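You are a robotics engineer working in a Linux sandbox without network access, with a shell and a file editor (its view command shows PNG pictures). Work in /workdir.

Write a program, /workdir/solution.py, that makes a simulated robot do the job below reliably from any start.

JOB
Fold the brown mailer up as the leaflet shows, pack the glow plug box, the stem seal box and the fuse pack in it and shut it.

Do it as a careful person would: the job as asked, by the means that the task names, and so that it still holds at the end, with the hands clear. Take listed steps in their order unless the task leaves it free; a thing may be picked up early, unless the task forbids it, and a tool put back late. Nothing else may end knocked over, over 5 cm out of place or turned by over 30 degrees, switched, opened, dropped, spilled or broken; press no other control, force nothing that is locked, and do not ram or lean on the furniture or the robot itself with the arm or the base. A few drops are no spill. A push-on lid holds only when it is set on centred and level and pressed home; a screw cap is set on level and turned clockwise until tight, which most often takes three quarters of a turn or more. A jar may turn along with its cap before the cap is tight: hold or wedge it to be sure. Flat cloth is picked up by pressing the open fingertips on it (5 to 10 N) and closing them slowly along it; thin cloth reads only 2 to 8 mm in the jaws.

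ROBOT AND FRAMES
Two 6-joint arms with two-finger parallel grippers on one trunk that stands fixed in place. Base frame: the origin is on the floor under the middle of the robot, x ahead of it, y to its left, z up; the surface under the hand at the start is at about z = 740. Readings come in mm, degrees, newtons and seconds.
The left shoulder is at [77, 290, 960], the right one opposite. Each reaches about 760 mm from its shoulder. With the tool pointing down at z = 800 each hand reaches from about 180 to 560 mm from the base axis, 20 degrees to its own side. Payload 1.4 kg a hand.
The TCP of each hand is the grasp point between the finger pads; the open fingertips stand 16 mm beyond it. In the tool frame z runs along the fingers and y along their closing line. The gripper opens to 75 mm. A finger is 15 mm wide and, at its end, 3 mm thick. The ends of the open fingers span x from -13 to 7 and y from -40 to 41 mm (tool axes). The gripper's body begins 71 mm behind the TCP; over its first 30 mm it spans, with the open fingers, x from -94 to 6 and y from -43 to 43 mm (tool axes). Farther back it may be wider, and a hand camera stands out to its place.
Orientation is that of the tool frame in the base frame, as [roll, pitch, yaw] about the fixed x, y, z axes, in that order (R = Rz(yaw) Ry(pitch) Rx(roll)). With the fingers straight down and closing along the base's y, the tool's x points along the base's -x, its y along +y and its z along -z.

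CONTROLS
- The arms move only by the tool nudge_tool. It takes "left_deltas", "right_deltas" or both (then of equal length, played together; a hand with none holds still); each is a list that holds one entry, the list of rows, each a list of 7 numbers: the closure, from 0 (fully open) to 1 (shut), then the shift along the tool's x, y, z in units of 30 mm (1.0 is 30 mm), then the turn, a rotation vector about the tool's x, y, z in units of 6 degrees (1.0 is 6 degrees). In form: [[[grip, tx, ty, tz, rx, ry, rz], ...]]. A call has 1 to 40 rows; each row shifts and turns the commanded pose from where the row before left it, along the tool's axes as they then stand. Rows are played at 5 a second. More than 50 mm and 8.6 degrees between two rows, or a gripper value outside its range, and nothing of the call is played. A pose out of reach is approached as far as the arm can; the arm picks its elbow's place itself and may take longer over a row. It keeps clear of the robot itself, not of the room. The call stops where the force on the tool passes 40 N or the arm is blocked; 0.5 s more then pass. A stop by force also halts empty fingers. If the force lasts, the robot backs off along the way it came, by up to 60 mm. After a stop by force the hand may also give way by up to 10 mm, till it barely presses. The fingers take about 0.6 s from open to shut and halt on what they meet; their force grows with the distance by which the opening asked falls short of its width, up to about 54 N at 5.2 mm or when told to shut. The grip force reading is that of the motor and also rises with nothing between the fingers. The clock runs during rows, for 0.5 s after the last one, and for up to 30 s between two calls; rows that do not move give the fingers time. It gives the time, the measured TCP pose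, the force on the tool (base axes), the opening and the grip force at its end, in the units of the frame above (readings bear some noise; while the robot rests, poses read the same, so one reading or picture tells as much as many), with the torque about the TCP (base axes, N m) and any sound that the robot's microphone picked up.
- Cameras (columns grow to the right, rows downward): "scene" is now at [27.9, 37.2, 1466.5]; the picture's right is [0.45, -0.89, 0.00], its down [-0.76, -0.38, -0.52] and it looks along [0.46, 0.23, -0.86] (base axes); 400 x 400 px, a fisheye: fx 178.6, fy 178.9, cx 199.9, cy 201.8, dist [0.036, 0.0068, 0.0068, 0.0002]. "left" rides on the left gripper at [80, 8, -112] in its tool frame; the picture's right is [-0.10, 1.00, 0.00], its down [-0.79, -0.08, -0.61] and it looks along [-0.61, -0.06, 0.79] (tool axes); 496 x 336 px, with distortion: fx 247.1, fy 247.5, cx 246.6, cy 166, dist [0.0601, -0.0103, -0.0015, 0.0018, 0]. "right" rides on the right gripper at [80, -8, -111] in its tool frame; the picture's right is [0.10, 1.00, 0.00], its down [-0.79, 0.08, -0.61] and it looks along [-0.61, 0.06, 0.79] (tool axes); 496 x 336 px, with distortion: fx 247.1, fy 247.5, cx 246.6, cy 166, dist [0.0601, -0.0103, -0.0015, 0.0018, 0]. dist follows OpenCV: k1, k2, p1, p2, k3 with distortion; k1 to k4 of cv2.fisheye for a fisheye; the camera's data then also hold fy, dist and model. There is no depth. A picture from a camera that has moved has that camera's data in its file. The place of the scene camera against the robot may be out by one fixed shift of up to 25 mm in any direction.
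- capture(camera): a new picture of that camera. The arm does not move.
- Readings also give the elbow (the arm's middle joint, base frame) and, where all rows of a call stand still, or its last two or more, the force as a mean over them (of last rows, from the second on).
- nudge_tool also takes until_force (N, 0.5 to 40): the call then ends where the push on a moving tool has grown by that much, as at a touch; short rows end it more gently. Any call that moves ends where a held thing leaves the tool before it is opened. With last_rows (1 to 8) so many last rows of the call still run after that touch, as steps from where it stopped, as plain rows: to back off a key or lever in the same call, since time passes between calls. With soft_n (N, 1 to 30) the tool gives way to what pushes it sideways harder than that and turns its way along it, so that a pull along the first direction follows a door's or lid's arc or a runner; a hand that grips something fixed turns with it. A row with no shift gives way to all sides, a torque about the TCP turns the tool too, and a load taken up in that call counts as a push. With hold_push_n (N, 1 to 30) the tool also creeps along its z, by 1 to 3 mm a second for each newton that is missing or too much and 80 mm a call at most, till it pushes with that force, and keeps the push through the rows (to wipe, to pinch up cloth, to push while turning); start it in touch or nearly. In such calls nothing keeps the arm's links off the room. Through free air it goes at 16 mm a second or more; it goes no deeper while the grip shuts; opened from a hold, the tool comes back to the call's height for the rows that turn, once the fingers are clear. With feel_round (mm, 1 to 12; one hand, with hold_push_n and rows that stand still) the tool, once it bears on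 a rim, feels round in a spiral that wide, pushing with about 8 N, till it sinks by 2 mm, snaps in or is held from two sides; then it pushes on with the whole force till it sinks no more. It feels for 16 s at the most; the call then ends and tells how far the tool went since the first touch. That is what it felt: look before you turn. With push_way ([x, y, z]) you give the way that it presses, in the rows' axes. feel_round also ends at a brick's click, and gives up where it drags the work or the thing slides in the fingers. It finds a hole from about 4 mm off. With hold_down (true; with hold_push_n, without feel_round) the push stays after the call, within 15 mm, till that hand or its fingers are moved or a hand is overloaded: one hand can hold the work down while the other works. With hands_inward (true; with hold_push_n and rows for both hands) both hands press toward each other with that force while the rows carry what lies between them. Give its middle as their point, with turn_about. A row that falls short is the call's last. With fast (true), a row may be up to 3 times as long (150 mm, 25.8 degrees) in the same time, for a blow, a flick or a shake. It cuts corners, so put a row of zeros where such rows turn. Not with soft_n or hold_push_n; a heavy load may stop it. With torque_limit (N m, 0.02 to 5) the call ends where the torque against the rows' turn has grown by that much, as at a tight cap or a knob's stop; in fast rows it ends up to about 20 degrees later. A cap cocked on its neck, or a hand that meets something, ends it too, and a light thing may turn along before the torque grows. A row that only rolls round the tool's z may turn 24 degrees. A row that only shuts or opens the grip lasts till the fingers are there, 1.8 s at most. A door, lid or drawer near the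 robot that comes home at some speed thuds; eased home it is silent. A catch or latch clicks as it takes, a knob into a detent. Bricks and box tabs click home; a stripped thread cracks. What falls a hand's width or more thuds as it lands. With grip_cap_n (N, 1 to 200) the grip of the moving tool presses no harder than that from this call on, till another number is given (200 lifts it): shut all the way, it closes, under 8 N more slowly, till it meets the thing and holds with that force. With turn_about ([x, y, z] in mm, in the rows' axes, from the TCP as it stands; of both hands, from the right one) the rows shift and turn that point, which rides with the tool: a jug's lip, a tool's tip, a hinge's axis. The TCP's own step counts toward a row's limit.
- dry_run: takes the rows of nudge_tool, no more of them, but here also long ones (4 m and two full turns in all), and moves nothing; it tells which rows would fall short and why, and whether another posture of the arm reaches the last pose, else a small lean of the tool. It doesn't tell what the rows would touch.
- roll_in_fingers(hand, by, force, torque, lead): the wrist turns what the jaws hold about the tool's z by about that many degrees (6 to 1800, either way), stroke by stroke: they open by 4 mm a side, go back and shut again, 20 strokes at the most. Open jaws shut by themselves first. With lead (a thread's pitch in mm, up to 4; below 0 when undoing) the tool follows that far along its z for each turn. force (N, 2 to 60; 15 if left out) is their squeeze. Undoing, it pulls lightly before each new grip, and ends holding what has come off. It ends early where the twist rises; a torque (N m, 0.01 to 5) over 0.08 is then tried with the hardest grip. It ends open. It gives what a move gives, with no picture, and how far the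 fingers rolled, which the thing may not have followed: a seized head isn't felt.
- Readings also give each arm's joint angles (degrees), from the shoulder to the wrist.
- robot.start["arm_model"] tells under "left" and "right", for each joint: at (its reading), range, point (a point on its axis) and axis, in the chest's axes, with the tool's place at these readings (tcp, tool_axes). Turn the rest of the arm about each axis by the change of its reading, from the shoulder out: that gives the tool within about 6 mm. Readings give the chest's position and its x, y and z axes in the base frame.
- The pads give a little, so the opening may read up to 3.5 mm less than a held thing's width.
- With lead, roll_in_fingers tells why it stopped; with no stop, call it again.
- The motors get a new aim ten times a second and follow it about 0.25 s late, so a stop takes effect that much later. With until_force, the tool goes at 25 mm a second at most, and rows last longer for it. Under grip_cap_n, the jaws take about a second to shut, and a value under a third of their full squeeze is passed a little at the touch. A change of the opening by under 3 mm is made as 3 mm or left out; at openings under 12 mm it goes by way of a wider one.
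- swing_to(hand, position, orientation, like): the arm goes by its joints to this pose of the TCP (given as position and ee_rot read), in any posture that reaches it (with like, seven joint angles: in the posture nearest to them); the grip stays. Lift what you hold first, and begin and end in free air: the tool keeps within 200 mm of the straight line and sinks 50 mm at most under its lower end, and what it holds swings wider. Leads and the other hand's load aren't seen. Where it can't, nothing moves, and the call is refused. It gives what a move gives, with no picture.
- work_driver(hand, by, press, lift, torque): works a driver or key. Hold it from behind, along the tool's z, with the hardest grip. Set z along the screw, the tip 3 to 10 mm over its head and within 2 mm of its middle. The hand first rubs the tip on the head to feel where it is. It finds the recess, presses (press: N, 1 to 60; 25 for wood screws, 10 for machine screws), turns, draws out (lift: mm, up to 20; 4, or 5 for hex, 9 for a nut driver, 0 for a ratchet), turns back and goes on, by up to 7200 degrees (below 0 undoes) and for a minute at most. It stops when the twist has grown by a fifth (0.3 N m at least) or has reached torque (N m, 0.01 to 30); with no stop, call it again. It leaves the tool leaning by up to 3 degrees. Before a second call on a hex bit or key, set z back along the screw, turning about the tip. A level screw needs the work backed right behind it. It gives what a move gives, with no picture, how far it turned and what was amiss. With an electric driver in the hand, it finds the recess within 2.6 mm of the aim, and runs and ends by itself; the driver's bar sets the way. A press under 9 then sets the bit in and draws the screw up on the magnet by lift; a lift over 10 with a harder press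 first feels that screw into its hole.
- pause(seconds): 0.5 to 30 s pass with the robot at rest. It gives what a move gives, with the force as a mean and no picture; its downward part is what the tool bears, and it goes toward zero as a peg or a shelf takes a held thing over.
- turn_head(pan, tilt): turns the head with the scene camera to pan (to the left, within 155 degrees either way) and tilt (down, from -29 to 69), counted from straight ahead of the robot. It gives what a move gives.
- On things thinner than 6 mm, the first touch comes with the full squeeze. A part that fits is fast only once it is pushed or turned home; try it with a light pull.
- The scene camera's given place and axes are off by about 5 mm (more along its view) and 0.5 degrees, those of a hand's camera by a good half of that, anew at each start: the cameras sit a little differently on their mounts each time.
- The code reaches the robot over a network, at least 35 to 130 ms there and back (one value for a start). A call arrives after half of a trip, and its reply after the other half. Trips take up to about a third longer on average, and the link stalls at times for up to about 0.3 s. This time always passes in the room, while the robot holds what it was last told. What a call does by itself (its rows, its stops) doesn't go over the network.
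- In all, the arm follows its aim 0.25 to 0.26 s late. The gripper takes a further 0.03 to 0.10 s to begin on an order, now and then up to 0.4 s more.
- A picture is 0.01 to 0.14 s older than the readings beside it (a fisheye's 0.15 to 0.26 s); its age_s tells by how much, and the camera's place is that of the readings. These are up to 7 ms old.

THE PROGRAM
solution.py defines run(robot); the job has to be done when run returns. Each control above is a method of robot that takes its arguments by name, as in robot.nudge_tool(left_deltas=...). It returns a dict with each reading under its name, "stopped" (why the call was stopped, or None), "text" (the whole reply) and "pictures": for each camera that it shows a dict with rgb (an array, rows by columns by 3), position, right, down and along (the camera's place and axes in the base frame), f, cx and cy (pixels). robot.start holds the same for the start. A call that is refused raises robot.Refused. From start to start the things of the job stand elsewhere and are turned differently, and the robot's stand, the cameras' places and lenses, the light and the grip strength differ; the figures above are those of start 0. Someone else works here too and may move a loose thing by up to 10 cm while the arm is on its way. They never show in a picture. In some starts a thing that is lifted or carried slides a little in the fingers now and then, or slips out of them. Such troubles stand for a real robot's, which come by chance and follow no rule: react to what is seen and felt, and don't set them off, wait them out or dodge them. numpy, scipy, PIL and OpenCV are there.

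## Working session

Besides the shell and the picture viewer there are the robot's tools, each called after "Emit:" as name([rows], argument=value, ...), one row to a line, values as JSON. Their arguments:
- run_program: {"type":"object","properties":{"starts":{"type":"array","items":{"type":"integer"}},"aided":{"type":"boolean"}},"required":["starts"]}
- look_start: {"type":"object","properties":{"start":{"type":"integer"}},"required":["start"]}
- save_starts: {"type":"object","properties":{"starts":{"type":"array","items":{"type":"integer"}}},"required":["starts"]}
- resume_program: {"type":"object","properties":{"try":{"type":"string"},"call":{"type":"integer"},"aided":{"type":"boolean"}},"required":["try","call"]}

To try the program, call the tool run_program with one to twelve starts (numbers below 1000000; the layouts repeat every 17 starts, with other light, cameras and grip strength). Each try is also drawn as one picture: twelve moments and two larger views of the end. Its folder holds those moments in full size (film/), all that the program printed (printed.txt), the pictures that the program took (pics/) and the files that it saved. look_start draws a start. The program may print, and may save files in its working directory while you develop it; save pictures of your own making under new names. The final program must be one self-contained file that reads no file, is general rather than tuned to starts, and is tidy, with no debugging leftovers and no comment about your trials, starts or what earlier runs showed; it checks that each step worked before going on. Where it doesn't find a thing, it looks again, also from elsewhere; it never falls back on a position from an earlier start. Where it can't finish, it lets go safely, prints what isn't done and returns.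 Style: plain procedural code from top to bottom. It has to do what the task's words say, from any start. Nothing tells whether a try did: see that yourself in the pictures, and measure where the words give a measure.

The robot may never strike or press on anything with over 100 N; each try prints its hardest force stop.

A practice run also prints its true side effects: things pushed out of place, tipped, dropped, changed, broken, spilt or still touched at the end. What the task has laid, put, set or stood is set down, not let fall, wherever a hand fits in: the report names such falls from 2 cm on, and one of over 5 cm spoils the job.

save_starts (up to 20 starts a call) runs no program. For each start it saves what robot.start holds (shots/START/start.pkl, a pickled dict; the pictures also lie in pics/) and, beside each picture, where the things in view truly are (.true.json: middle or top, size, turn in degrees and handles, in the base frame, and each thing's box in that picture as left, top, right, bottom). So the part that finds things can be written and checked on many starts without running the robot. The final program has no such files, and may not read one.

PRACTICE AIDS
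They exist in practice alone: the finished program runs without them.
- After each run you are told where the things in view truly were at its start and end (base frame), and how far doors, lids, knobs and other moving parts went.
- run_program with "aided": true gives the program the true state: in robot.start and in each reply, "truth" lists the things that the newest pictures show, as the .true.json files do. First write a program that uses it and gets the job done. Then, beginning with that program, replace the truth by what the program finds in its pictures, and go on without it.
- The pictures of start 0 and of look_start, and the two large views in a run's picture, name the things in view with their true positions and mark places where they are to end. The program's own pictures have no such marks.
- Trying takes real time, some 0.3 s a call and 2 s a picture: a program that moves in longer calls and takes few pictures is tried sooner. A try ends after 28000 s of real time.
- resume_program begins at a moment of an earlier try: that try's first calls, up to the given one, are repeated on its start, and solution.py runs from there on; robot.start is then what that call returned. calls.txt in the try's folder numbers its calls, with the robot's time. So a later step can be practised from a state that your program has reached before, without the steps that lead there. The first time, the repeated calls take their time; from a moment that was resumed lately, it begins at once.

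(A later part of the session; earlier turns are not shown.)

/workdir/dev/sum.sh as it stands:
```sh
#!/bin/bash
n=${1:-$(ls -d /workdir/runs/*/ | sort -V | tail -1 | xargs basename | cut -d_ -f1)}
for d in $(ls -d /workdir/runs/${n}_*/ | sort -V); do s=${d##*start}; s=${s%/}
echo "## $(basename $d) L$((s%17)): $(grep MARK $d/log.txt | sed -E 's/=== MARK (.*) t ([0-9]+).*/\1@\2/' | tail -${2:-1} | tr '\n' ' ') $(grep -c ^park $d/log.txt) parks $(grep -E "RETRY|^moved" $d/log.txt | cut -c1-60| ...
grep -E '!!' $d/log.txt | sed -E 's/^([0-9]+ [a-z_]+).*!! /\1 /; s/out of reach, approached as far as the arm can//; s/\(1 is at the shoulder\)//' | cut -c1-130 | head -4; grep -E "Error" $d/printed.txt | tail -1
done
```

Emit:
run_program(starts=[1701,1703,1704,1706,1707,1709,1710,1711,1712,1713], aided=true)

```text
start 1701: the program ran to its end; ended at 275 s after 221 calls; force stops 0; side effects: none; picture: runs/060_start1701/film.png
truly, at the start (base frame, mm): brown mailer middle [351.0, 146.0, 741.0], turned -94.0 degrees; glow plug box middle [550.0, 468.0, 748.0], turned 105.0 degrees; brown mailer inside top [355.0, 146.0, 743.0], turned -94.0 degrees; stem seal box middle [529.0, -115.0, 748.0], turned 175.0 degrees; fuse pack middle [372.0, -223.0, 748.0], turned -124.0 degrees; brown mailer left outer wall middle [362.0, 286.0, 741.0], turned to 0.0 degrees (shut 90.0, open 0.0); brown mailer left wall top middle [365.0, 325.0, 741.0], turned to 0.0 degrees (shut 90.0, open 0.0); brown mailer left front ear middle [264.0, 280.0, 741.0], turned to -0.0 degrees (shut 90.0, open 0.0); brown mailer left inner wall middle [367.0, 365.0, 741.0], turned to 0.0 degrees (shut 90.0, open 0.0); brown mailer left back ear middle [457.0, 266.0, 741.0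], turned to 0.0 degrees (shut 90.0, open 0.0); brown mailer right wall top middle [338.0, -33.0, 741.0], turned to 0.0 degrees (shut 90.0, open 0.0); brown mailer right inner wall middle [335.0, -72.0, 741.0], turned to 0.0 degrees (shut 90.0, open 0.0); brown mailer right front ear middle [246.0, 26.0, 741.0], turned to -0.0 degrees (shut 90.0, open 0.0); brown mailer right outer wall middle [341.0, 6.0, 741.0], turned to -0.0 degrees (shut 90.0, open 0.0); brown mailer front wall middle [254.0, 153.0, 741.0], turned to 0.0 degrees (shut 90.0, open 0.0); brown mailer back wall middle [449.0, 139.0, 741.0], turned to -0.0 degrees (shut 90.0, open 0.0)
truly, at the end (base frame, mm): glow plug box middle [517.0, 415.0, 748.0], turned 2.0 degrees; stem seal box middle [643.0, -377.0, 748.0], turned 180.0 degrees; fuse pack middle [529.0, -376.0, 748.0], turned -179.0 degrees; brown mailer left inner wall middle [367.0, 365.0, 741.0], turned to 0.0 degrees (shut 90.0, open 0.0)
truly, parts that move: brown mailer left outer wall turns from 90 (shut) to 0 (open) degrees: 0 at the start, 0 to 0 on the way, 0 at the end; brown mailer left wall top turns from 90 (shut) to 0 (open) degrees: 0 at the start, 0 to 0 on the way, 0 at the end; brown mailer left front ear turns from 90 (shut) to 0 (open) degrees: -0 at the start, -0 to -0 on the way, -0 at the end; brown mailer left inner wall turns from 90 (shut) to 0 (open) degrees: 0 at the start, 0 to 0 on the way, 0 at the end; brown mailer left back ear turns from 90 (shut) to 0 (open) degrees: 0 at the start, 0 to 0 on the way, 0 at the end; brown mailer right wall top turns from 90 (shut) to 0 (open) degrees: 0 at the start, 0 to 0 on the way, 0 at the end; brown mailer right inner wall turns from 90 (shut) to 0 (open) degrees: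 0 at the start, 0 to 0 on the way, 0 at the end; brown mailer right front ear turns from 90 (shut) to 0 (open) degrees: -0 at the start, -0 to -0 on the way, -0 at the end

start 1703: the program ran to its end; ended at 136 s after 104 calls; force stops 0; side effects: none; picture: runs/060_start1703/film.png
truly, at the start (base frame, mm): brown mailer middle [396.0, 10.0, 741.0], turned 49.0 degrees; glow plug box middle [449.0, 433.0, 748.0], turned -152.0 degrees; brown mailer inside top [393.0, 13.0, 743.0], turned 49.0 degrees; stem seal box middle [400.0, -398.0, 748.0], turned -130.0 degrees; fuse pack middle [609.0, -204.0, 748.0], turned -109.0 degrees; brown mailer back wall middle [322.0, 74.0, 741.0], turned to -0.0 degrees (shut 90.0, open 0.0); brown mailer left outer wall middle [305.0, -96.0, 741.0], turned to 0.0 degrees (shut 90.0, open 0.0); brown mailer left wall top middle [279.0, -126.0, 741.0], turned to 0.0 degrees (shut 90.0, open 0.0); brown mailer left inner wall middle [253.0, -156.0, 741.0], turned to 0.0 degrees (shut 90.0, open 0.0); brown mailer lid middle [249.0, 137.0, 741.0], turned to -0.0 degrees (shut 90.0, open 0.0); brown mailer left front ear middle [386.0, -149.0, 741.0], turned to -0.0 degrees (shut 90.0, open 0.0); brown mailer right back ear middle [406.0, 170.0, 741.0], turned to 0.0 degrees (shut 90.0, open 0.0); brown mailer left back ear middle [240.0, -23.0, 741.0], turned to 0.0 degrees (shut 90.0, open 0.0); brown mailer right lid wing middle [327.0, 228.0, 741.0], turned to 0.0 degrees (shut 90.0, open 0.0); brown mailer left lid wing middle [171.0, 47.0, 741.0], turned to 0.0 degrees (shut 90.0, open 0.0); brown mailer right outer wall middle [487.0, 116.0, 741.0], turned to -0.0 degrees (shut 90.0, open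 0.0)
truly, at the end (base frame, mm): brown mailer middle [396.0, 10.0, 741.0], turned 49.0 degrees; brown mailer inside top [393.0, 13.0, 743.0], turned 49.0 degrees; stem seal box middle [518.0, -433.0, 748.0], turned 179.0 degrees; fuse pack middle [609.0, -204.0, 748.0], turned -109.0 degrees; brown mailer right back ear middle [406.0, 170.0, 741.0], turned to 0.0 degrees (shut 90.0, open 0.0); brown mailer left front ear middle [386.0, -149.0, 741.0], turned to -0.0 degrees (shut 90.0, open 0.0)
truly, parts that move: brown mailer back wall turns from 90 (shut) to 0 (open) degrees: -0 at the start, -0 to -0 on the way, -0 at the end; brown mailer left outer wall turns from 90 (shut) to 0 (open) degrees: 0 at the start, 0 to 0 on the way, 0 at the end; brown mailer left wall top turns from 90 (shut) to 0 (open) degrees: 0 at the start, 0 to 0 on the way, 0 at the end; brown mailer left inner wall turns from 90 (shut) to 0 (open) degrees: 0 at the start, 0 to 0 on the way, 0 at the end; brown mailer lid turns from 90 (shut) to 0 (open) degrees: -0 at the start, -0 to -0 on the way, -0 at the end; brown mailer left front ear turns from 90 (shut) to 0 (open) degrees: -0 at the start, -0 to -0 on the way, -0 at the end; brown mailer right back ear turns from 90 (shut) to 0 (open) degrees: 0 at the start, 0 to 0 on the way, 0 at the end; brown mailer left back ear turns from 90 (shut) to 0 (open) degrees: 0 at the start, 0 to 0 on the way, 0 at the end

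start 1704: the program ran to its end; ended at 78 s after 51 calls; force stops 0; side effects: none; picture: runs/060_start1704/film.png
truly, at the start (base frame, mm): brown mailer middle [512.0, -132.0, 741.0], turned 34.0 degrees; glow plug box middle [556.0, 367.0, 748.0], turned -16.0 degrees; brown mailer inside top [510.0, -128.0, 743.0], turned 34.0 degrees; stem seal box middle [446.0, -417.0, 748.0], turned 22.0 degrees; fuse pack middle [646.0, -327.0, 748.0], turned -59.0 degrees; brown mailer left inner wall middle [331.0, -254.0, 741.0], turned to 0.0 degrees (shut 90.0, open 0.0); brown mailer left lid wing middle [304.0, -37.0, 741.0], turned to 0.0 degrees (shut 90.0, open 0.0); brown mailer left wall top middle [363.0, -232.0, 741.0], turned to 0.0 degrees (shut 90.0, open 0.0); brown mailer tuck flap middle [351.0, 106.0, 741.0], turned to -0.0 degrees (shut 90.0, open 0.0); brown mailer left outer wall middle [396.0, -210.0, 741.0], turned to -0.0 degrees (shut 90.0, open 0.0); brown mailer lid middle [403.0, 30.0, 741.0], turned to -0.0 degrees (shut 90.0, open 0.0); brown mailer left back ear middle [352.0, -123.0, 741.0], turned to 0.0 degrees (shut 90.0, open 0.0); brown mailer left front ear middle [461.0, -283.0, 741.0], turned to -0.0 degrees (shut 90.0, open 0.0); brown mailer back wall middle [457.0, -50.0, 741.0], turned to -0.0 degrees (shut 90.0, open 0.0); brown mailer right lid wing middle [502.0, 97.0, 741.0], turned to 0.0 degrees (shut 90.0, open 0.0); brown mailer front wall middle [567.0, -213.0, 741.0], turned to 0.0 degrees (shut 90.0, open 0.0)
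truly, at the end (base frame, mm): brown mailer middle [512.0, -132.0, 741.0], turned 34.0 degrees; brown mailer inside top [510.0, -128.0, 743.0], turned 34.0 degrees; stem seal box middle [446.0, -417.0, 748.0], turned 22.0 degrees; fuse pack middle [646.0, -327.0, 748.0], turned -59.0 degrees; brown mailer left inner wall middle [331.0, -254.0, 741.0], turned to 0.0 degrees (shut 90.0, open 0.0); brown mailer left wall top middle [363.0, -232.0, 741.0], turned to 0.0 degrees (shut 90.0, open 0.0); brown mailer left front ear middle [461.0, -283.0, 741.0], turned to -0.0 degrees (shut 90.0, open 0.0); brown mailer left outer wall middle [396.0, -210.0, 741.0], turned to -0.0 degrees (shut 90.0, open 0.0); brown mailer left back ear middle [352.0, -123.0, 741.0], turned to 0.0 degrees (shut 90.0, open 0.0)
truly, parts that move: brown mailer left inner wall turns from 90 (shut) to 0 (open) degrees: 0 at the start, 0 to 0 on the way, 0 at the end; brown mailer left lid wing turns from 90 (shut) to 0 (open) degrees: 0 at the start, 0 to 0 on the way, 0 at the end; brown mailer left wall top turns from 90 (shut) to 0 (open) degrees: 0 at the start, 0 to 0 on the way, 0 at the end; brown mailer tuck flap turns from 90 (shut) to 0 (open) degrees: -0 at the start, -0 to -0 on the way, -0 at the end; brown mailer left outer wall turns from 90 (shut) to 0 (open) degrees: -0 at the start, -0 to -0 on the way, -0 at the end; brown mailer lid turns from 90 (shut) to 0 (open) degrees: -0 at the start, -0 to -0 on the way, -0 at the end; brown mailer left back ear turns from 90 (shut) to 0 (open) degrees: 0 at the start, 0 to 0 on the way, 0 at the end; brown mailer left front ear turns from 90 (shut) to 0 (open) degrees: -0 at the start, -0 to -0 on the way, -0 at the end

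start 1706: the program ran to its end; ended at 75 s after 51 calls; force stops 0; side effects: none; picture: runs/060_start1706/film.png
truly, at the start (base frame, mm): brown mailer middle [364.0, -122.0, 741.0], turned -83.0 degrees; glow plug box middle [528.0, 219.0, 748.0], turned 97.0 degrees; brown mailer inside top [368.0, -121.0, 743.0], turned -83.0 degrees; stem seal box middle [613.0, -378.0, 748.0], turned 62.0 degrees; fuse pack middle [425.0, -463.0, 748.0], turned 177.0 degrees; brown mailer right front ear middle [283.0, -260.0, 741.0], turned to 0.0 degrees (shut 90.0, open 0.0); brown mailer right outer wall middle [381.0, -261.0, 741.0], turned to 0.0 degrees (shut 90.0, open 0.0); brown mailer right wall top middle [386.0, -300.0, 741.0], turned to 0.0 degrees (shut 90.0, open 0.0); brown mailer left front ear middle [252.0, -7.0, 741.0], turned to -0.0 degrees (shut 90.0, open 0.0); brown mailer left outer wall middle [347.0, 17.0, 741.0], turned to 0.0 degrees (shut 90.0, open 0.0); brown mailer left wall top middle [342.0, 57.0, 741.0], turned to 0.0 degrees (shut 90.0, open 0.0); brown mailer front wall middle [267.0, -134.0, 741.0], turned to 0.0 degrees (shut 90.0, open 0.0); brown mailer right inner wall middle [390.0, -339.0, 741.0], turned to 0.0 degrees (shut 90.0, open 0.0); brown mailer left inner wall middle [337.0, 96.0, 741.0], turned to 0.0 degrees (shut 90.0, open 0.0); brown mailer right back ear middle [475.0, -237.0, 741.0], turned to 0.0 degrees (shut 90.0, open 0.0); brown mailer left back ear middle [444.0, 17.0, 741.0], turned to 0.0 degrees (shut 90.0, open 0.0)
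truly, at the end (base frame, mm): brown mailer middle [364.0, -122.0, 741.0], turned -83.0 degrees; glow plug box middle [528.0, 219.0, 748.0], turned 97.0 degrees; brown mailer inside top [368.0, -121.0, 743.0], turned -83.0 degrees; stem seal box middle [613.0, -378.0, 748.0], turned 62.0 degrees; fuse pack middle [425.0, -463.0, 748.0], turned 177.0 degrees; brown mailer right inner wall middle [390.0, -339.0, 741.0], turned to 0.0 degrees (shut 90.0, open 0.0); brown mailer right front ear middle [283.0, -260.0, 741.0], turned to 0.0 degrees (shut 90.0, open 0.0); brown mailer right wall top middle [386.0, -300.0, 741.0], turned to 0.0 degrees (shut 90.0, open 0.0); brown mailer right outer wall middle [381.0, -261.0, 741.0], turned to 0.0 degrees (shut 90.0, open 0.0); brown mailer right back ear middle [475.0, -237.0, 741.0], turned to 0.0 degrees (shut 90.0, open 0.0); brown mailer front wall middle [267.0, -134.0, 741.0], turned to 0.0 degrees (shut 90.0, open 0.0)
truly, parts that move: brown mailer right front ear turns from 90 (shut) to 0 (open) degrees: 0 at the start, 0 to 0 on the way, 0 at the end; brown mailer right outer wall turns from 90 (shut) to 0 (open) degrees: 0 at the start, 0 to 0 on the way, 0 at the end; brown mailer right wall top turns from 90 (shut) to 0 (open) degrees: 0 at the start, 0 to 0 on the way, 0 at the end; brown mailer left front ear turns from 90 (shut) to 0 (open) degrees: -0 at the start, -0 to -0 on the way, -0 at the end; brown mailer left outer wall turns from 90 (shut) to 0 (open) degrees: 0 at the start, 0 to 0 on the way, 0 at the end; brown mailer left wall top turns from 90 (shut) to 0 (open) degrees: 0 at the start, 0 to 0 on the way, 0 at the end; brown mailer front wall turns from 90 (shut) to 0 (open) degrees: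 0 at the start, 0 to 0 on the way, 0 at the end; brown mailer right inner wall turns from 90 (shut) to 0 (open) degrees: 0 at the start, 0 to 0 on the way, 0 at the end

start 1707: the program ran to its end; ended at 701 s after 403 calls; force stops 1, the hardest at 46 N; side effects: none; picture: runs/060_start1707/film.png
truly, at the start (base frame, mm): brown mailer middle [347.0, 171.0, 741.0], turned -99.0 degrees; glow plug box middle [288.0, 499.0, 748.0], turned -134.0 degrees; brown mailer inside top [351.0, 171.0, 743.0], turned -99.0 degrees; stem seal box middle [424.0, -156.0, 748.0], turned 95.0 degrees; fuse pack middle [237.0, -204.0, 748.0], turned -105.0 degrees; brown mailer right inner wall middle [311.0, -45.0, 741.0], turned to 0.0 degrees (shut 90.0, open 0.0); brown mailer right wall top middle [317.0, -6.0, 741.0], turned to 0.0 degrees (shut 90.0, open 0.0); brown mailer right outer wall middle [324.0, 33.0, 741.0], turned to -0.0 degrees (shut 90.0, open 0.0); brown mailer right front ear middle [231.0, 61.0, 741.0], turned to -0.0 degrees (shut 90.0, open 0.0); brown mailer left front ear middle [273.0, 313.0, 741.0], turned to -0.0 degrees (shut 90.0, open 0.0); brown mailer right back ear middle [421.0, 29.0, 741.0], turned to 0.0 degrees (shut 90.0, open 0.0); brown mailer left outer wall middle [370.0, 309.0, 741.0], turned to 0.0 degrees (shut 90.0, open 0.0); brown mailer front wall middle [251.0, 187.0, 741.0], turned to 0.0 degrees (shut 90.0, open 0.0); brown mailer left wall top middle [377.0, 349.0, 741.0], turned to 0.0 degrees (shut 90.0, open 0.0); brown mailer left inner wall middle [383.0, 387.0, 741.0], turned to 0.0 degrees (shut 90.0, open 0.0); brown mailer left back ear middle [463.0, 281.0, 741.0], turned to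 0.0 degrees (shut 90.0, open 0.0)
truly, at the end (base frame, mm): brown mailer middle [470.0, 17.0, 742.0], turned -80.0 degrees; glow plug box middle [288.0, 499.0, 748.0], turned -134.0 degrees; stem seal box middle [631.0, -374.0, 748.0], turned 3.0 degrees; fuse pack middle [510.0, -379.0, 748.0], turned -180.0 degrees; brown mailer left inner wall middle [432.0, 233.0, 742.0], turned to 0.1 degrees (shut 90.0, open 0.0); brown mailer left wall top middle [438.0, 194.0, 742.0], turned to -0.1 degrees (shut 90.0, open 0.0)
truly, parts that move: brown mailer right inner wall turns from 90 (shut) to 0 (open) degrees: 0 at the start, 0 to 1.2 on the way, 0 at the end; brown mailer right wall top turns from 90 (shut) to 0 (open) degrees: 0 at the start, -0.1 to 0.1 on the way, 0 at the end; brown mailer right outer wall turns from 90 (shut) to 0 (open) degrees: -0 at the start, -0 to -0 on the way, 0 at the end; brown mailer right front ear turns from 90 (shut) to 0 (open) degrees: -0 at the start, -0 to 88.1 on the way, 43.4 at the end; brown mailer left front ear turns from 90 (shut) to 0 (open) degrees: -0 at the start, -0 to 0.9 on the way, 0.8 at the end; brown mailer right back ear turns from 90 (shut) to 0 (open) degrees: 0 at the start, 0 to 45.2 on the way, 9.7 at the end; brown mailer left outer wall turns from 90 (shut) to 0 (open) degrees: 0 at the start, -1.7 to 0 on the way, 0 at the end; brown mailer front wall turns from 90 (shut) to 0 (open) degrees: 0 at the start, 0 to 1.9 on the way, -0 at the end

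start 1709: the program ran to its end; ended at 739 s after 359 calls; force stops 0; side effects: none; picture: runs/060_start1709/film.png
truly, at the start (base frame, mm): brown mailer middle [471.0, -20.0, 741.0], turned 29.0 degrees; glow plug box middle [562.0, 383.0, 748.0], turned 3.0 degrees; brown mailer inside top [469.0, -17.0, 743.0], turned 29.0 degrees; stem seal box middle [360.0, -342.0, 748.0], turned -126.0 degrees; fuse pack middle [682.0, -259.0, 748.0], turned 10.0 degrees; brown mailer left lid wing middle [273.0, 93.0, 741.0], turned to 0.0 degrees (shut 90.0, open 0.0); brown mailer left back ear middle [313.0, 3.0, 741.0], turned to 0.0 degrees (shut 90.0, open 0.0); brown mailer lid middle [378.0, 150.0, 741.0], turned to -0.0 degrees (shut 90.0, open 0.0); brown mailer back wall middle [424.0, 66.0, 741.0], turned to -0.0 degrees (shut 90.0, open 0.0); brown mailer left front ear middle [405.0, -166.0, 741.0], turned to -0.0 degrees (shut 90.0, open 0.0); brown mailer left inner wall middle [279.0, -125.0, 741.0], turned to 0.0 degrees (shut 90.0, open 0.0); brown mailer left wall top middle [313.0, -106.0, 741.0], turned to 0.0 degrees (shut 90.0, open 0.0); brown mailer tuck flap middle [333.0, 232.0, 741.0], turned to -0.0 degrees (shut 90.0, open 0.0); brown mailer left outer wall middle [348.0, -87.0, 741.0], turned to -0.0 degrees (shut 90.0, open 0.0); brown mailer right lid wing middle [482.0, 208.0, 741.0], turned to 0.0 degrees (shut 90.0, open 0.0); brown mailer right back ear middle [537.0, 126.0, 741.0], turned to 0.0 degrees (shut 90.0, open 0.0)
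truly, at the end (base frame, mm): brown mailer middle [400.0, 3.0, 741.0], turned -91.0 degrees; glow plug box middle [562.0, 383.0, 748.0], turned 3.0 degrees; stem seal box middle [364.0, -432.0, 748.0], turned -125.0 degrees; fuse pack middle [519.0, -381.0, 748.0], turned -2.0 degrees; brown mailer left inner wall middle [403.0, 222.0, 742.0], turned to 0.0 degrees (shut 90.0, open 0.0); brown mailer left wall top middle [402.0, 183.0, 742.0], turned to -0.0 degrees (shut 90.0, open 0.0)
truly, parts that move: brown mailer left lid wing turns from 90 (shut) to 0 (open) degrees: 0 at the start, 0 to 0.1 on the way, 0.1 at the end; brown mailer left back ear turns from 90 (shut) to 0 (open) degrees: 0 at the start, -0.5 to 163.4 on the way, 85.6 at the end; brown mailer lid turns from 90 (shut) to 0 (open) degrees: -0 at the start, -0.1 to 0.1 on the way, -0.1 at the end; brown mailer back wall turns from 90 (shut) to 0 (open) degrees: -0 at the start, -0.1 to 131.3 on the way, 54.2 at the end; brown mailer left front ear turns from 90 (shut) to 0 (open) degrees: -0 at the start, -0 to 166.4 on the way, 89.1 at the end; brown mailer left inner wall turns from 90 (shut) to 0 (open) degrees: 0 at the start, 0 to 1 on the way, 0 at the end; brown mailer left wall top turns from 90 (shut) to 0 (open) degrees: 0 at the start, 0 to 1.2 on the way, -0 at the end; brown mailer tuck flap turns from 90 (shut) to 0 (open) degrees: -0 at the start, -0 to -0 on the way, 0 at the end

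start 1710: the program ran to its end; ended at 748 s after 367 calls; force stops 0; side effects: none; picture: runs/060_start1710/film.png
truly, at the start (base frame, mm): brown mailer middle [370.0, -74.0, 741.0], turned 48.0 degrees; glow plug box middle [315.0, 425.0, 748.0], turned 154.0 degrees; brown mailer inside top [367.0, -71.0, 743.0], turned 48.0 degrees; stem seal box middle [257.0, -389.0, 748.0], turned 24.0 degrees; fuse pack middle [392.0, -339.0, 748.0], turned -46.0 degrees; brown mailer left front ear middle [356.0, -234.0, 741.0], turned to -0.0 degrees (shut 90.0, open 0.0); brown mailer left wall top middle [249.0, -208.0, 741.0], turned to 0.0 degrees (shut 90.0, open 0.0); brown mailer left outer wall middle [276.0, -178.0, 741.0], turned to 0.0 degrees (shut 90.0, open 0.0); brown mailer left inner wall middle [223.0, -237.0, 741.0], turned to 0.0 degrees (shut 90.0, open 0.0); brown mailer lid middle [226.0, 56.0, 741.0], turned to -0.0 degrees (shut 90.0, open 0.0); brown mailer back wall middle [297.0, -8.0, 741.0], turned to -0.0 degrees (shut 90.0, open 0.0); brown mailer right lid wing middle [306.0, 145.0, 741.0], turned to 0.0 degrees (shut 90.0, open 0.0); brown mailer right back ear middle [384.0, 85.0, 741.0], turned to 0.0 degrees (shut 90.0, open 0.0); brown mailer tuck flap middle [157.0, 119.0, 741.0], turned to -0.0 degrees (shut 90.0, open 0.0); brown mailer front wall middle [442.0, -140.0, 741.0], turned to 0.0 degrees (shut 90.0, open 0.0); brown mailer left back ear middle [213.0, -104.0, 741.0], turned to 0.0 degrees (shut 90.0, open 0.0)
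truly, at the end (base frame, mm): brown mailer middle [408.0, 3.0, 741.0], turned -91.0 degrees; glow plug box middle [315.0, 425.0, 748.0], turned 154.0 degrees; stem seal box middle [358.0, -461.0, 748.0], turned 2.0 degrees; brown mailer left inner wall middle [412.0, 222.0, 742.0], turned to -0.0 degrees (shut 90.0, open 0.0); brown mailer left wall top middle [412.0, 182.0, 742.0], turned to -0.1 degrees (shut 90.0, open 0.0); brown mailer left front ear middle [367.0, 103.0, 782.0], turned to 90.7 degrees (shut 90.0, open 0.0)
truly, parts that move: brown mailer left front ear turns from 90 (shut) to 0 (open) degrees: -0 at the start, -0 to 167.6 on the way, 90.7 at the end; brown mailer left wall top turns from 90 (shut) to 0 (open) degrees: 0 at the start, -0.1 to 1.2 on the way, -0.1 at the end; brown mailer left outer wall turns from 90 (shut) to 0 (open) degrees: 0 at the start, -0.9 to 3.5 on the way, 0.5 at the end; brown mailer left inner wall turns from 90 (shut) to 0 (open) degrees: 0 at the start, 0 to 1 on the way, -0 at the end; brown mailer lid turns from 90 (shut) to 0 (open) degrees: -0 at the start, -1 to -0 on the way, -0.3 at the end; brown mailer back wall turns from 90 (shut) to 0 (open) degrees: -0 at the start, -0.1 to 132.6 on the way, 55.3 at the end; brown mailer right lid wing turns from 90 (shut) to 0 (open) degrees: 0 at the start, 0 to 0.1 on the way, 0 at the end; brown mailer right back ear turns from 90 (shut) to 0 (open) degrees: 0 at the start, 0 to 172 on the way, 91.8 at the end

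start 1711: the program ran to its end; ended at 599 s after 360 calls; force stops 1, the hardest at 42 N; side effects: none; picture: runs/060_start1711/film.png
truly, at the start (base frame, mm): brown mailer middle [442.0, -40.0, 741.0], turned -110.0 degrees; glow plug box middle [430.0, 303.0, 748.0], turned 161.0 degrees; brown mailer inside top [445.0, -42.0, 743.0], turned -110.0 degrees; stem seal box middle [295.0, -435.0, 748.0], turned 1.0 degrees; fuse pack middle [420.0, -378.0, 748.0], turned 25.0 degrees; brown mailer front wall middle [350.0, -6.0, 741.0], turned to 0.0 degrees (shut 90.0, open 0.0); brown mailer left front ear middle [396.0, 113.0, 741.0], turned to -0.0 degrees (shut 90.0, open 0.0); brown mailer right inner wall middle [365.0, -246.0, 741.0], turned to 0.0 degrees (shut 90.0, open 0.0); brown mailer right wall top middle [379.0, -209.0, 741.0], turned to 0.0 degrees (shut 90.0, open 0.0); brown mailer right front ear middle [306.0, -126.0, 741.0], turned to -0.0 degrees (shut 90.0, open 0.0); brown mailer right outer wall middle [393.0, -171.0, 741.0], turned to 0.0 degrees (shut 90.0, open 0.0); brown mailer left outer wall middle [490.0, 91.0, 741.0], turned to 0.0 degrees (shut 90.0, open 0.0); brown mailer right back ear middle [488.0, -194.0, 741.0], turned to 0.0 degrees (shut 90.0, open 0.0); brown mailer left wall top middle [504.0, 128.0, 741.0], turned to 0.0 degrees (shut 90.0, open 0.0); brown mailer left inner wall middle [518.0, 165.0, 741.0], turned to 0.0 degrees (shut 90.0, open 0.0); brown mailer back wall middle [534.0, -74.0, 741.0], turned to -0.0 degrees (shut 90.0, open 0.0)
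truly, at the end (base frame, mm): brown mailer middle [473.0, 15.0, 742.0], turned -80.0 degrees; glow plug box middle [494.0, 388.0, 748.0], turned -179.0 degrees; stem seal box middle [309.0, -421.0, 748.0], turned 30.0 degrees; fuse pack middle [512.0, -377.0, 748.0], turned 1.0 degrees; brown mailer left inner wall middle [433.0, 230.0, 742.0], turned to 0.0 degrees (shut 90.0, open 0.0); brown mailer left wall top middle [440.0, 192.0, 742.0], turned to -0.0 degrees (shut 90.0, open 0.0)
truly, parts that move: brown mailer front wall turns from 90 (shut) to 0 (open) degrees: 0 at the start, 0 to 1.8 on the way, -0 at the end; brown mailer left front ear turns from 90 (shut) to 0 (open) degrees: -0 at the start, -0 to 1 on the way, 0.9 at the end; brown mailer right inner wall turns from 90 (shut) to 0 (open) degrees: 0 at the start, 0 to 1.2 on the way, 0 at the end; brown mailer right wall top turns from 90 (shut) to 0 (open) degrees: 0 at the start, 0 to 0 on the way, 0 at the end; brown mailer right front ear turns from 90 (shut) to 0 (open) degrees: -0 at the start, -0 to 100.6 on the way, 50.1 at the end; brown mailer right outer wall turns from 90 (shut) to 0 (open) degrees: 0 at the start, 0 to 0.1 on the way, 0 at the end; brown mailer left outer wall turns from 90 (shut) to 0 (open) degrees: 0 at the start, -0.8 to 0 on the way, 0 at the end; brown mailer right back ear turns from 90 (shut) to 0 (open) degrees: 0 at the start, 0 to 45.7 on the way, 11.5 at the end

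start 1712: the program ran to its end; ended at 194 s after 138 calls; force stops 0; side effects: none; picture: runs/060_start1712/film.png
truly, at the start (base frame, mm): brown mailer middle [419.0, 242.0, 741.0], turned -123.0 degrees; glow plug box middle [305.0, 460.0, 748.0], turned -52.0 degrees; brown mailer inside top [422.0, 240.0, 743.0], turned -123.0 degrees; stem seal box middle [427.0, -347.0, 748.0], turned 145.0 degrees; fuse pack middle [437.0, -41.0, 748.0], turned 5.0 degrees; brown mailer right front ear middle [268.0, 188.0, 741.0], turned to -0.0 degrees (shut 90.0, open 0.0); brown mailer front wall middle [337.0, 296.0, 741.0], turned to 0.0 degrees (shut 90.0, open 0.0); brown mailer right outer wall middle [343.0, 125.0, 741.0], turned to 0.0 degrees (shut 90.0, open 0.0); brown mailer right wall top middle [321.0, 92.0, 741.0], turned to 0.0 degrees (shut 90.0, open 0.0); brown mailer right inner wall middle [299.0, 59.0, 741.0], turned to 0.0 degrees (shut 90.0, open 0.0); brown mailer right back ear middle [430.0, 83.0, 741.0], turned to 0.0 degrees (shut 90.0, open 0.0); brown mailer back wall middle [501.0, 189.0, 741.0], turned to -0.0 degrees (shut 90.0, open 0.0); brown mailer left front ear middle [408.0, 402.0, 741.0], turned to -0.0 degrees (shut 90.0, open 0.0); brown mailer left outer wall middle [495.0, 360.0, 741.0], turned to 0.0 degrees (shut 90.0, open 0.0); brown mailer left wall top middle [517.0, 393.0, 741.0], turned to 0.0 degrees (shut 90.0, open 0.0); brown mailer left back ear middle [570.0, 296.0, 741.0], turned to 0.0 degrees (shut 90.0, open 0.0)
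truly, at the end (base frame, mm): brown mailer middle [419.0, 242.0, 741.0], turned -123.0 degrees; glow plug box middle [295.0, 468.0, 748.0], turned 31.0 degrees; brown mailer inside top [422.0, 240.0, 743.0], turned -123.0 degrees; stem seal box middle [511.0, -376.0, 748.0], turned 180.0 degrees; fuse pack middle [437.0, -41.0, 748.0], turned 5.0 degrees; brown mailer left front ear middle [408.0, 402.0, 741.0], turned to -0.0 degrees (shut 90.0, open 0.0); brown mailer front wall middle [337.0, 296.0, 741.0], turned to 0.0 degrees (shut 90.0, open 0.0); brown mailer left outer wall middle [495.0, 360.0, 741.0], turned to 0.0 degrees (shut 90.0, open 0.0); brown mailer right front ear middle [268.0, 188.0, 741.0], turned to -0.0 degrees (shut 90.0, open 0.0); brown mailer left inner wall middle [539.0, 426.0, 741.0], turned to 0.0 degrees (shut 90.0, open 0.0)
truly, parts that move: brown mailer right front ear turns from 90 (shut) to 0 (open) degrees: -0 at the start, -0 to -0 on the way, -0 at the end; brown mailer front wall turns from 90 (shut) to 0 (open) degrees: 0 at the start, 0 to 0 on the way, 0 at the end; brown mailer right outer wall turns from 90 (shut) to 0 (open) degrees: 0 at the start, 0 to 0 on the way, 0 at the end; brown mailer right wall top turns from 90 (shut) to 0 (open) degrees: 0 at the start, 0 to 0 on the way, 0 at the end; brown mailer right inner wall turns from 90 (shut) to 0 (open) degrees: 0 at the start, 0 to 0 on the way, 0 at the end; brown mailer right back ear turns from 90 (shut) to 0 (open) degrees: 0 at the start, 0 to 0 on the way, 0 at the end; brown mailer back wall turns from 90 (shut) to 0 (open) degrees: -0 at the start, -0 to -0 on the way, -0 at the end; brown mailer left front ear turns from 90 (shut) to 0 (open)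 degrees: -0 at the start, -0 to -0 on the way, -0 at the end

start 1713: the program ran to its end; ended at 614 s after 310 calls; force stops 0; side effects: none; picture: runs/060_start1713/film.png
truly, at the start (base frame, mm): brown mailer middle [358.0, -139.0, 741.0], turned -117.0 degrees; glow plug box middle [262.0, 333.0, 748.0], turned 137.0 degrees; brown mailer inside top [361.0, -141.0, 743.0], turned -117.0 degrees; stem seal box middle [291.0, -458.0, 748.0], turned -82.0 degrees; fuse pack middle [513.0, -485.0, 748.0], turned -118.0 degrees; brown mailer front wall middle [271.0, -95.0, 741.0], turned to 0.0 degrees (shut 90.0, open 0.0); brown mailer left front ear middle [329.0, 18.0, 741.0], turned to -0.0 degrees (shut 90.0, open 0.0); brown mailer right inner wall middle [259.0, -335.0, 741.0], turned to 0.0 degrees (shut 90.0, open 0.0); brown mailer right back ear middle [387.0, -297.0, 741.0], turned to 0.0 degrees (shut 90.0, open 0.0); brown mailer right wall top middle [277.0, -300.0, 741.0], turned to 0.0 degrees (shut 90.0, open 0.0); brown mailer right outer wall middle [295.0, -264.0, 741.0], turned to 0.0 degrees (shut 90.0, open 0.0); brown mailer right lid wing middle [478.0, -333.0, 741.0], turned to 0.0 degrees (shut 90.0, open 0.0); brown mailer left outer wall middle [421.0, -14.0, 741.0], turned to 0.0 degrees (shut 90.0, open 0.0); brown mailer left wall top middle [439.0, 22.0, 741.0], turned to 0.0 degrees (shut 90.0, open 0.0); brown mailer right front ear middle [214.0, -210.0, 741.0], turned to -0.0 degrees (shut 90.0, open 0.0); brown mailer left inner wall middle [456.0, 57.0, 741.0], turned to 0.0 degrees (shut 90.0, open 0.0)
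truly, at the end (base frame, mm): brown mailer middle [391.0, 2.0, 741.0], turned -93.0 degrees; stem seal box middle [291.0, -458.0, 748.0], turned -82.0 degrees; fuse pack middle [408.0, -421.0, 748.0], turned -179.0 degrees; brown mailer left inner wall middle [404.0, 220.0, 742.0], turned to -0.1 degrees (shut 90.0, open 0.0); brown mailer left wall top middle [401.0, 181.0, 742.0], turned to -0.0 degrees (shut 90.0, open 0.0); brown mailer left front ear middle [354.0, 104.0, 782.0], turned to 89.6 degrees (shut 90.0, open 0.0)
truly, parts that move: brown mailer front wall turns from 90 (shut) to 0 (open) degrees: 0 at the start, 0 to 128.1 on the way, 76.2 at the end; brown mailer left front ear turns from 90 (shut) to 0 (open) degrees: -0 at the start, -0 to 166.7 on the way, 89.6 at the end; brown mailer right inner wall turns from 90 (shut) to 0 (open) degrees: 0 at the start, 0 to 7.2 on the way, 1.3 at the end; brown mailer right back ear turns from 90 (shut) to 0 (open) degrees: 0 at the start, 0 to 168.4 on the way, 88.9 at the end; brown mailer right wall top turns from 90 (shut) to 0 (open) degrees: 0 at the start, 0 to 0 on the way, 0 at the end; brown mailer right outer wall turns from 90 (shut) to 0 (open) degrees: 0 at the start, 0 to 39 on the way, 38.4 at the end; brown mailer right lid wing turns from 90 (shut) to 0 (open) degrees: 0 at the start, 0 to 0 on the way, 0 at the end; brown mailer left outer wall turns from 90 (shut) to 0 (open) degrees: 0 at the start, -1.2 to 3.6 on the way, 0.5 at the end
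```

```bash
cd /workdir && dev/sum.sh
```

```text
## 060_start1701 L1:  3 parks 
!!! GAVE UP the stem seal box is not to be seen
## 060_start1703 L3:  1 parks 
!!! GAVE UP the stem seal box is not to be seen
## 060_start1704 L4:  0 parks 
!!! GAVE UP the stem seal box is not to be seen
## 060_start1706 L6:  0 parks 
!!! GAVE UP the stem seal box is not to be seen
## 060_start1707 L7: back@463  3 parks moved [356.  60. -83.] [360.  88. -89.] moved [470.   0. -79.] [434.  -4. -87.] moved [470.   0. -79.] [438.  -4. -89.] moved [470.   0. -79.] [446.  -4. -87.] moved [470.   0. -79.] [450.  -4. -85.] RETRY peel RETRY peel RETRY peel RETRY peel RETRY peel 
558 pinch_lift stops so far: 1, the hardest at 46 N stopped in row 5 (right hand): the force on the tool passed its limit at 46 N 
559 move stops so far: 1, the hardest at 46 N
561 take_flat_ stops so far: 1, the hardest at 46 N
562 withdraw stops so far: 1, the hardest at 46 N
## 060_start1709 L9: ears@736  2 parks moved [436.   0.  -3.] [448.   0.   7.] moved [436.   0. -23.] [436.   0. -11.] moved [396.   0. -43.] [432.   0. -25.] moved [376.   0. -53.] [404.  -4. -41.] moved [470.   0. -79.] [426.  -4. -91.] moved [470.   0. -79.] [426.  -4. -91.] moved [470.   0. -79.] [426.  -4. -91.] moved [470.   0. -79.] [426.  -4. -91.] moved [470.   0. -79.] [430.  -4. -89.] moved [470.   0. -79.] [434.  -4. -87.] 
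!!! FAILED ears Rfe 4
!!! GAVE UP ears
## 060_start1710 L10: ears@745  2 parks moved [ 436. -160.   17.] [ 432. -148.   27.] moved [ 436. -200.   -3.] [ 440. -192.    7.] moved [ 436. -220.  -23.] [ 444. -216.  -11.] moved [ 396. -200.  -43.] [ 412. -208.  -33.] moved [ 356. -160.  -63.] [ 372. -172.  -53.] moved [ 356. -120.  -83.] [ 360. -132.  -73.] moved [ 356.  -80. -103.] [360. -96. -93.] moved [470.   0. -79.] [438.   0. -73.] moved [470.   0. -79.] [450.  -4. -73.] moved [470.   0. -79.] [450.  -4. -73.] moved [470.   0. -79.] [450.  -4. -73.] 
628 fold_ear the left forearm leant on something, up to 20 N
!!! FAILED ears Rfe 5
!!! GAVE UP ears
## 060_start1711 L11: back@417  3 parks RETRY peel RETRY peel RETRY peel RETRY peel RETRY peel 
463 pinch_lift stops so far: 1, the hardest at 42 N stopped in row 5 (right hand): the force on the tool passed its limit at 42 N 
464 move stops so far: 1, the hardest at 42 N
465 take_flat_ stops so far: 1, the hardest at 42 N
467 withdraw stops so far: 1, the hardest at 42 N
## 060_start1712 L12:  2 parks 
!!! GAVE UP the stem seal box is not to be seen
## 060_start1713 L13: ears@610  2 parks 
!!! FAILED ears Rfe 6
!!! GAVE UP ears
```

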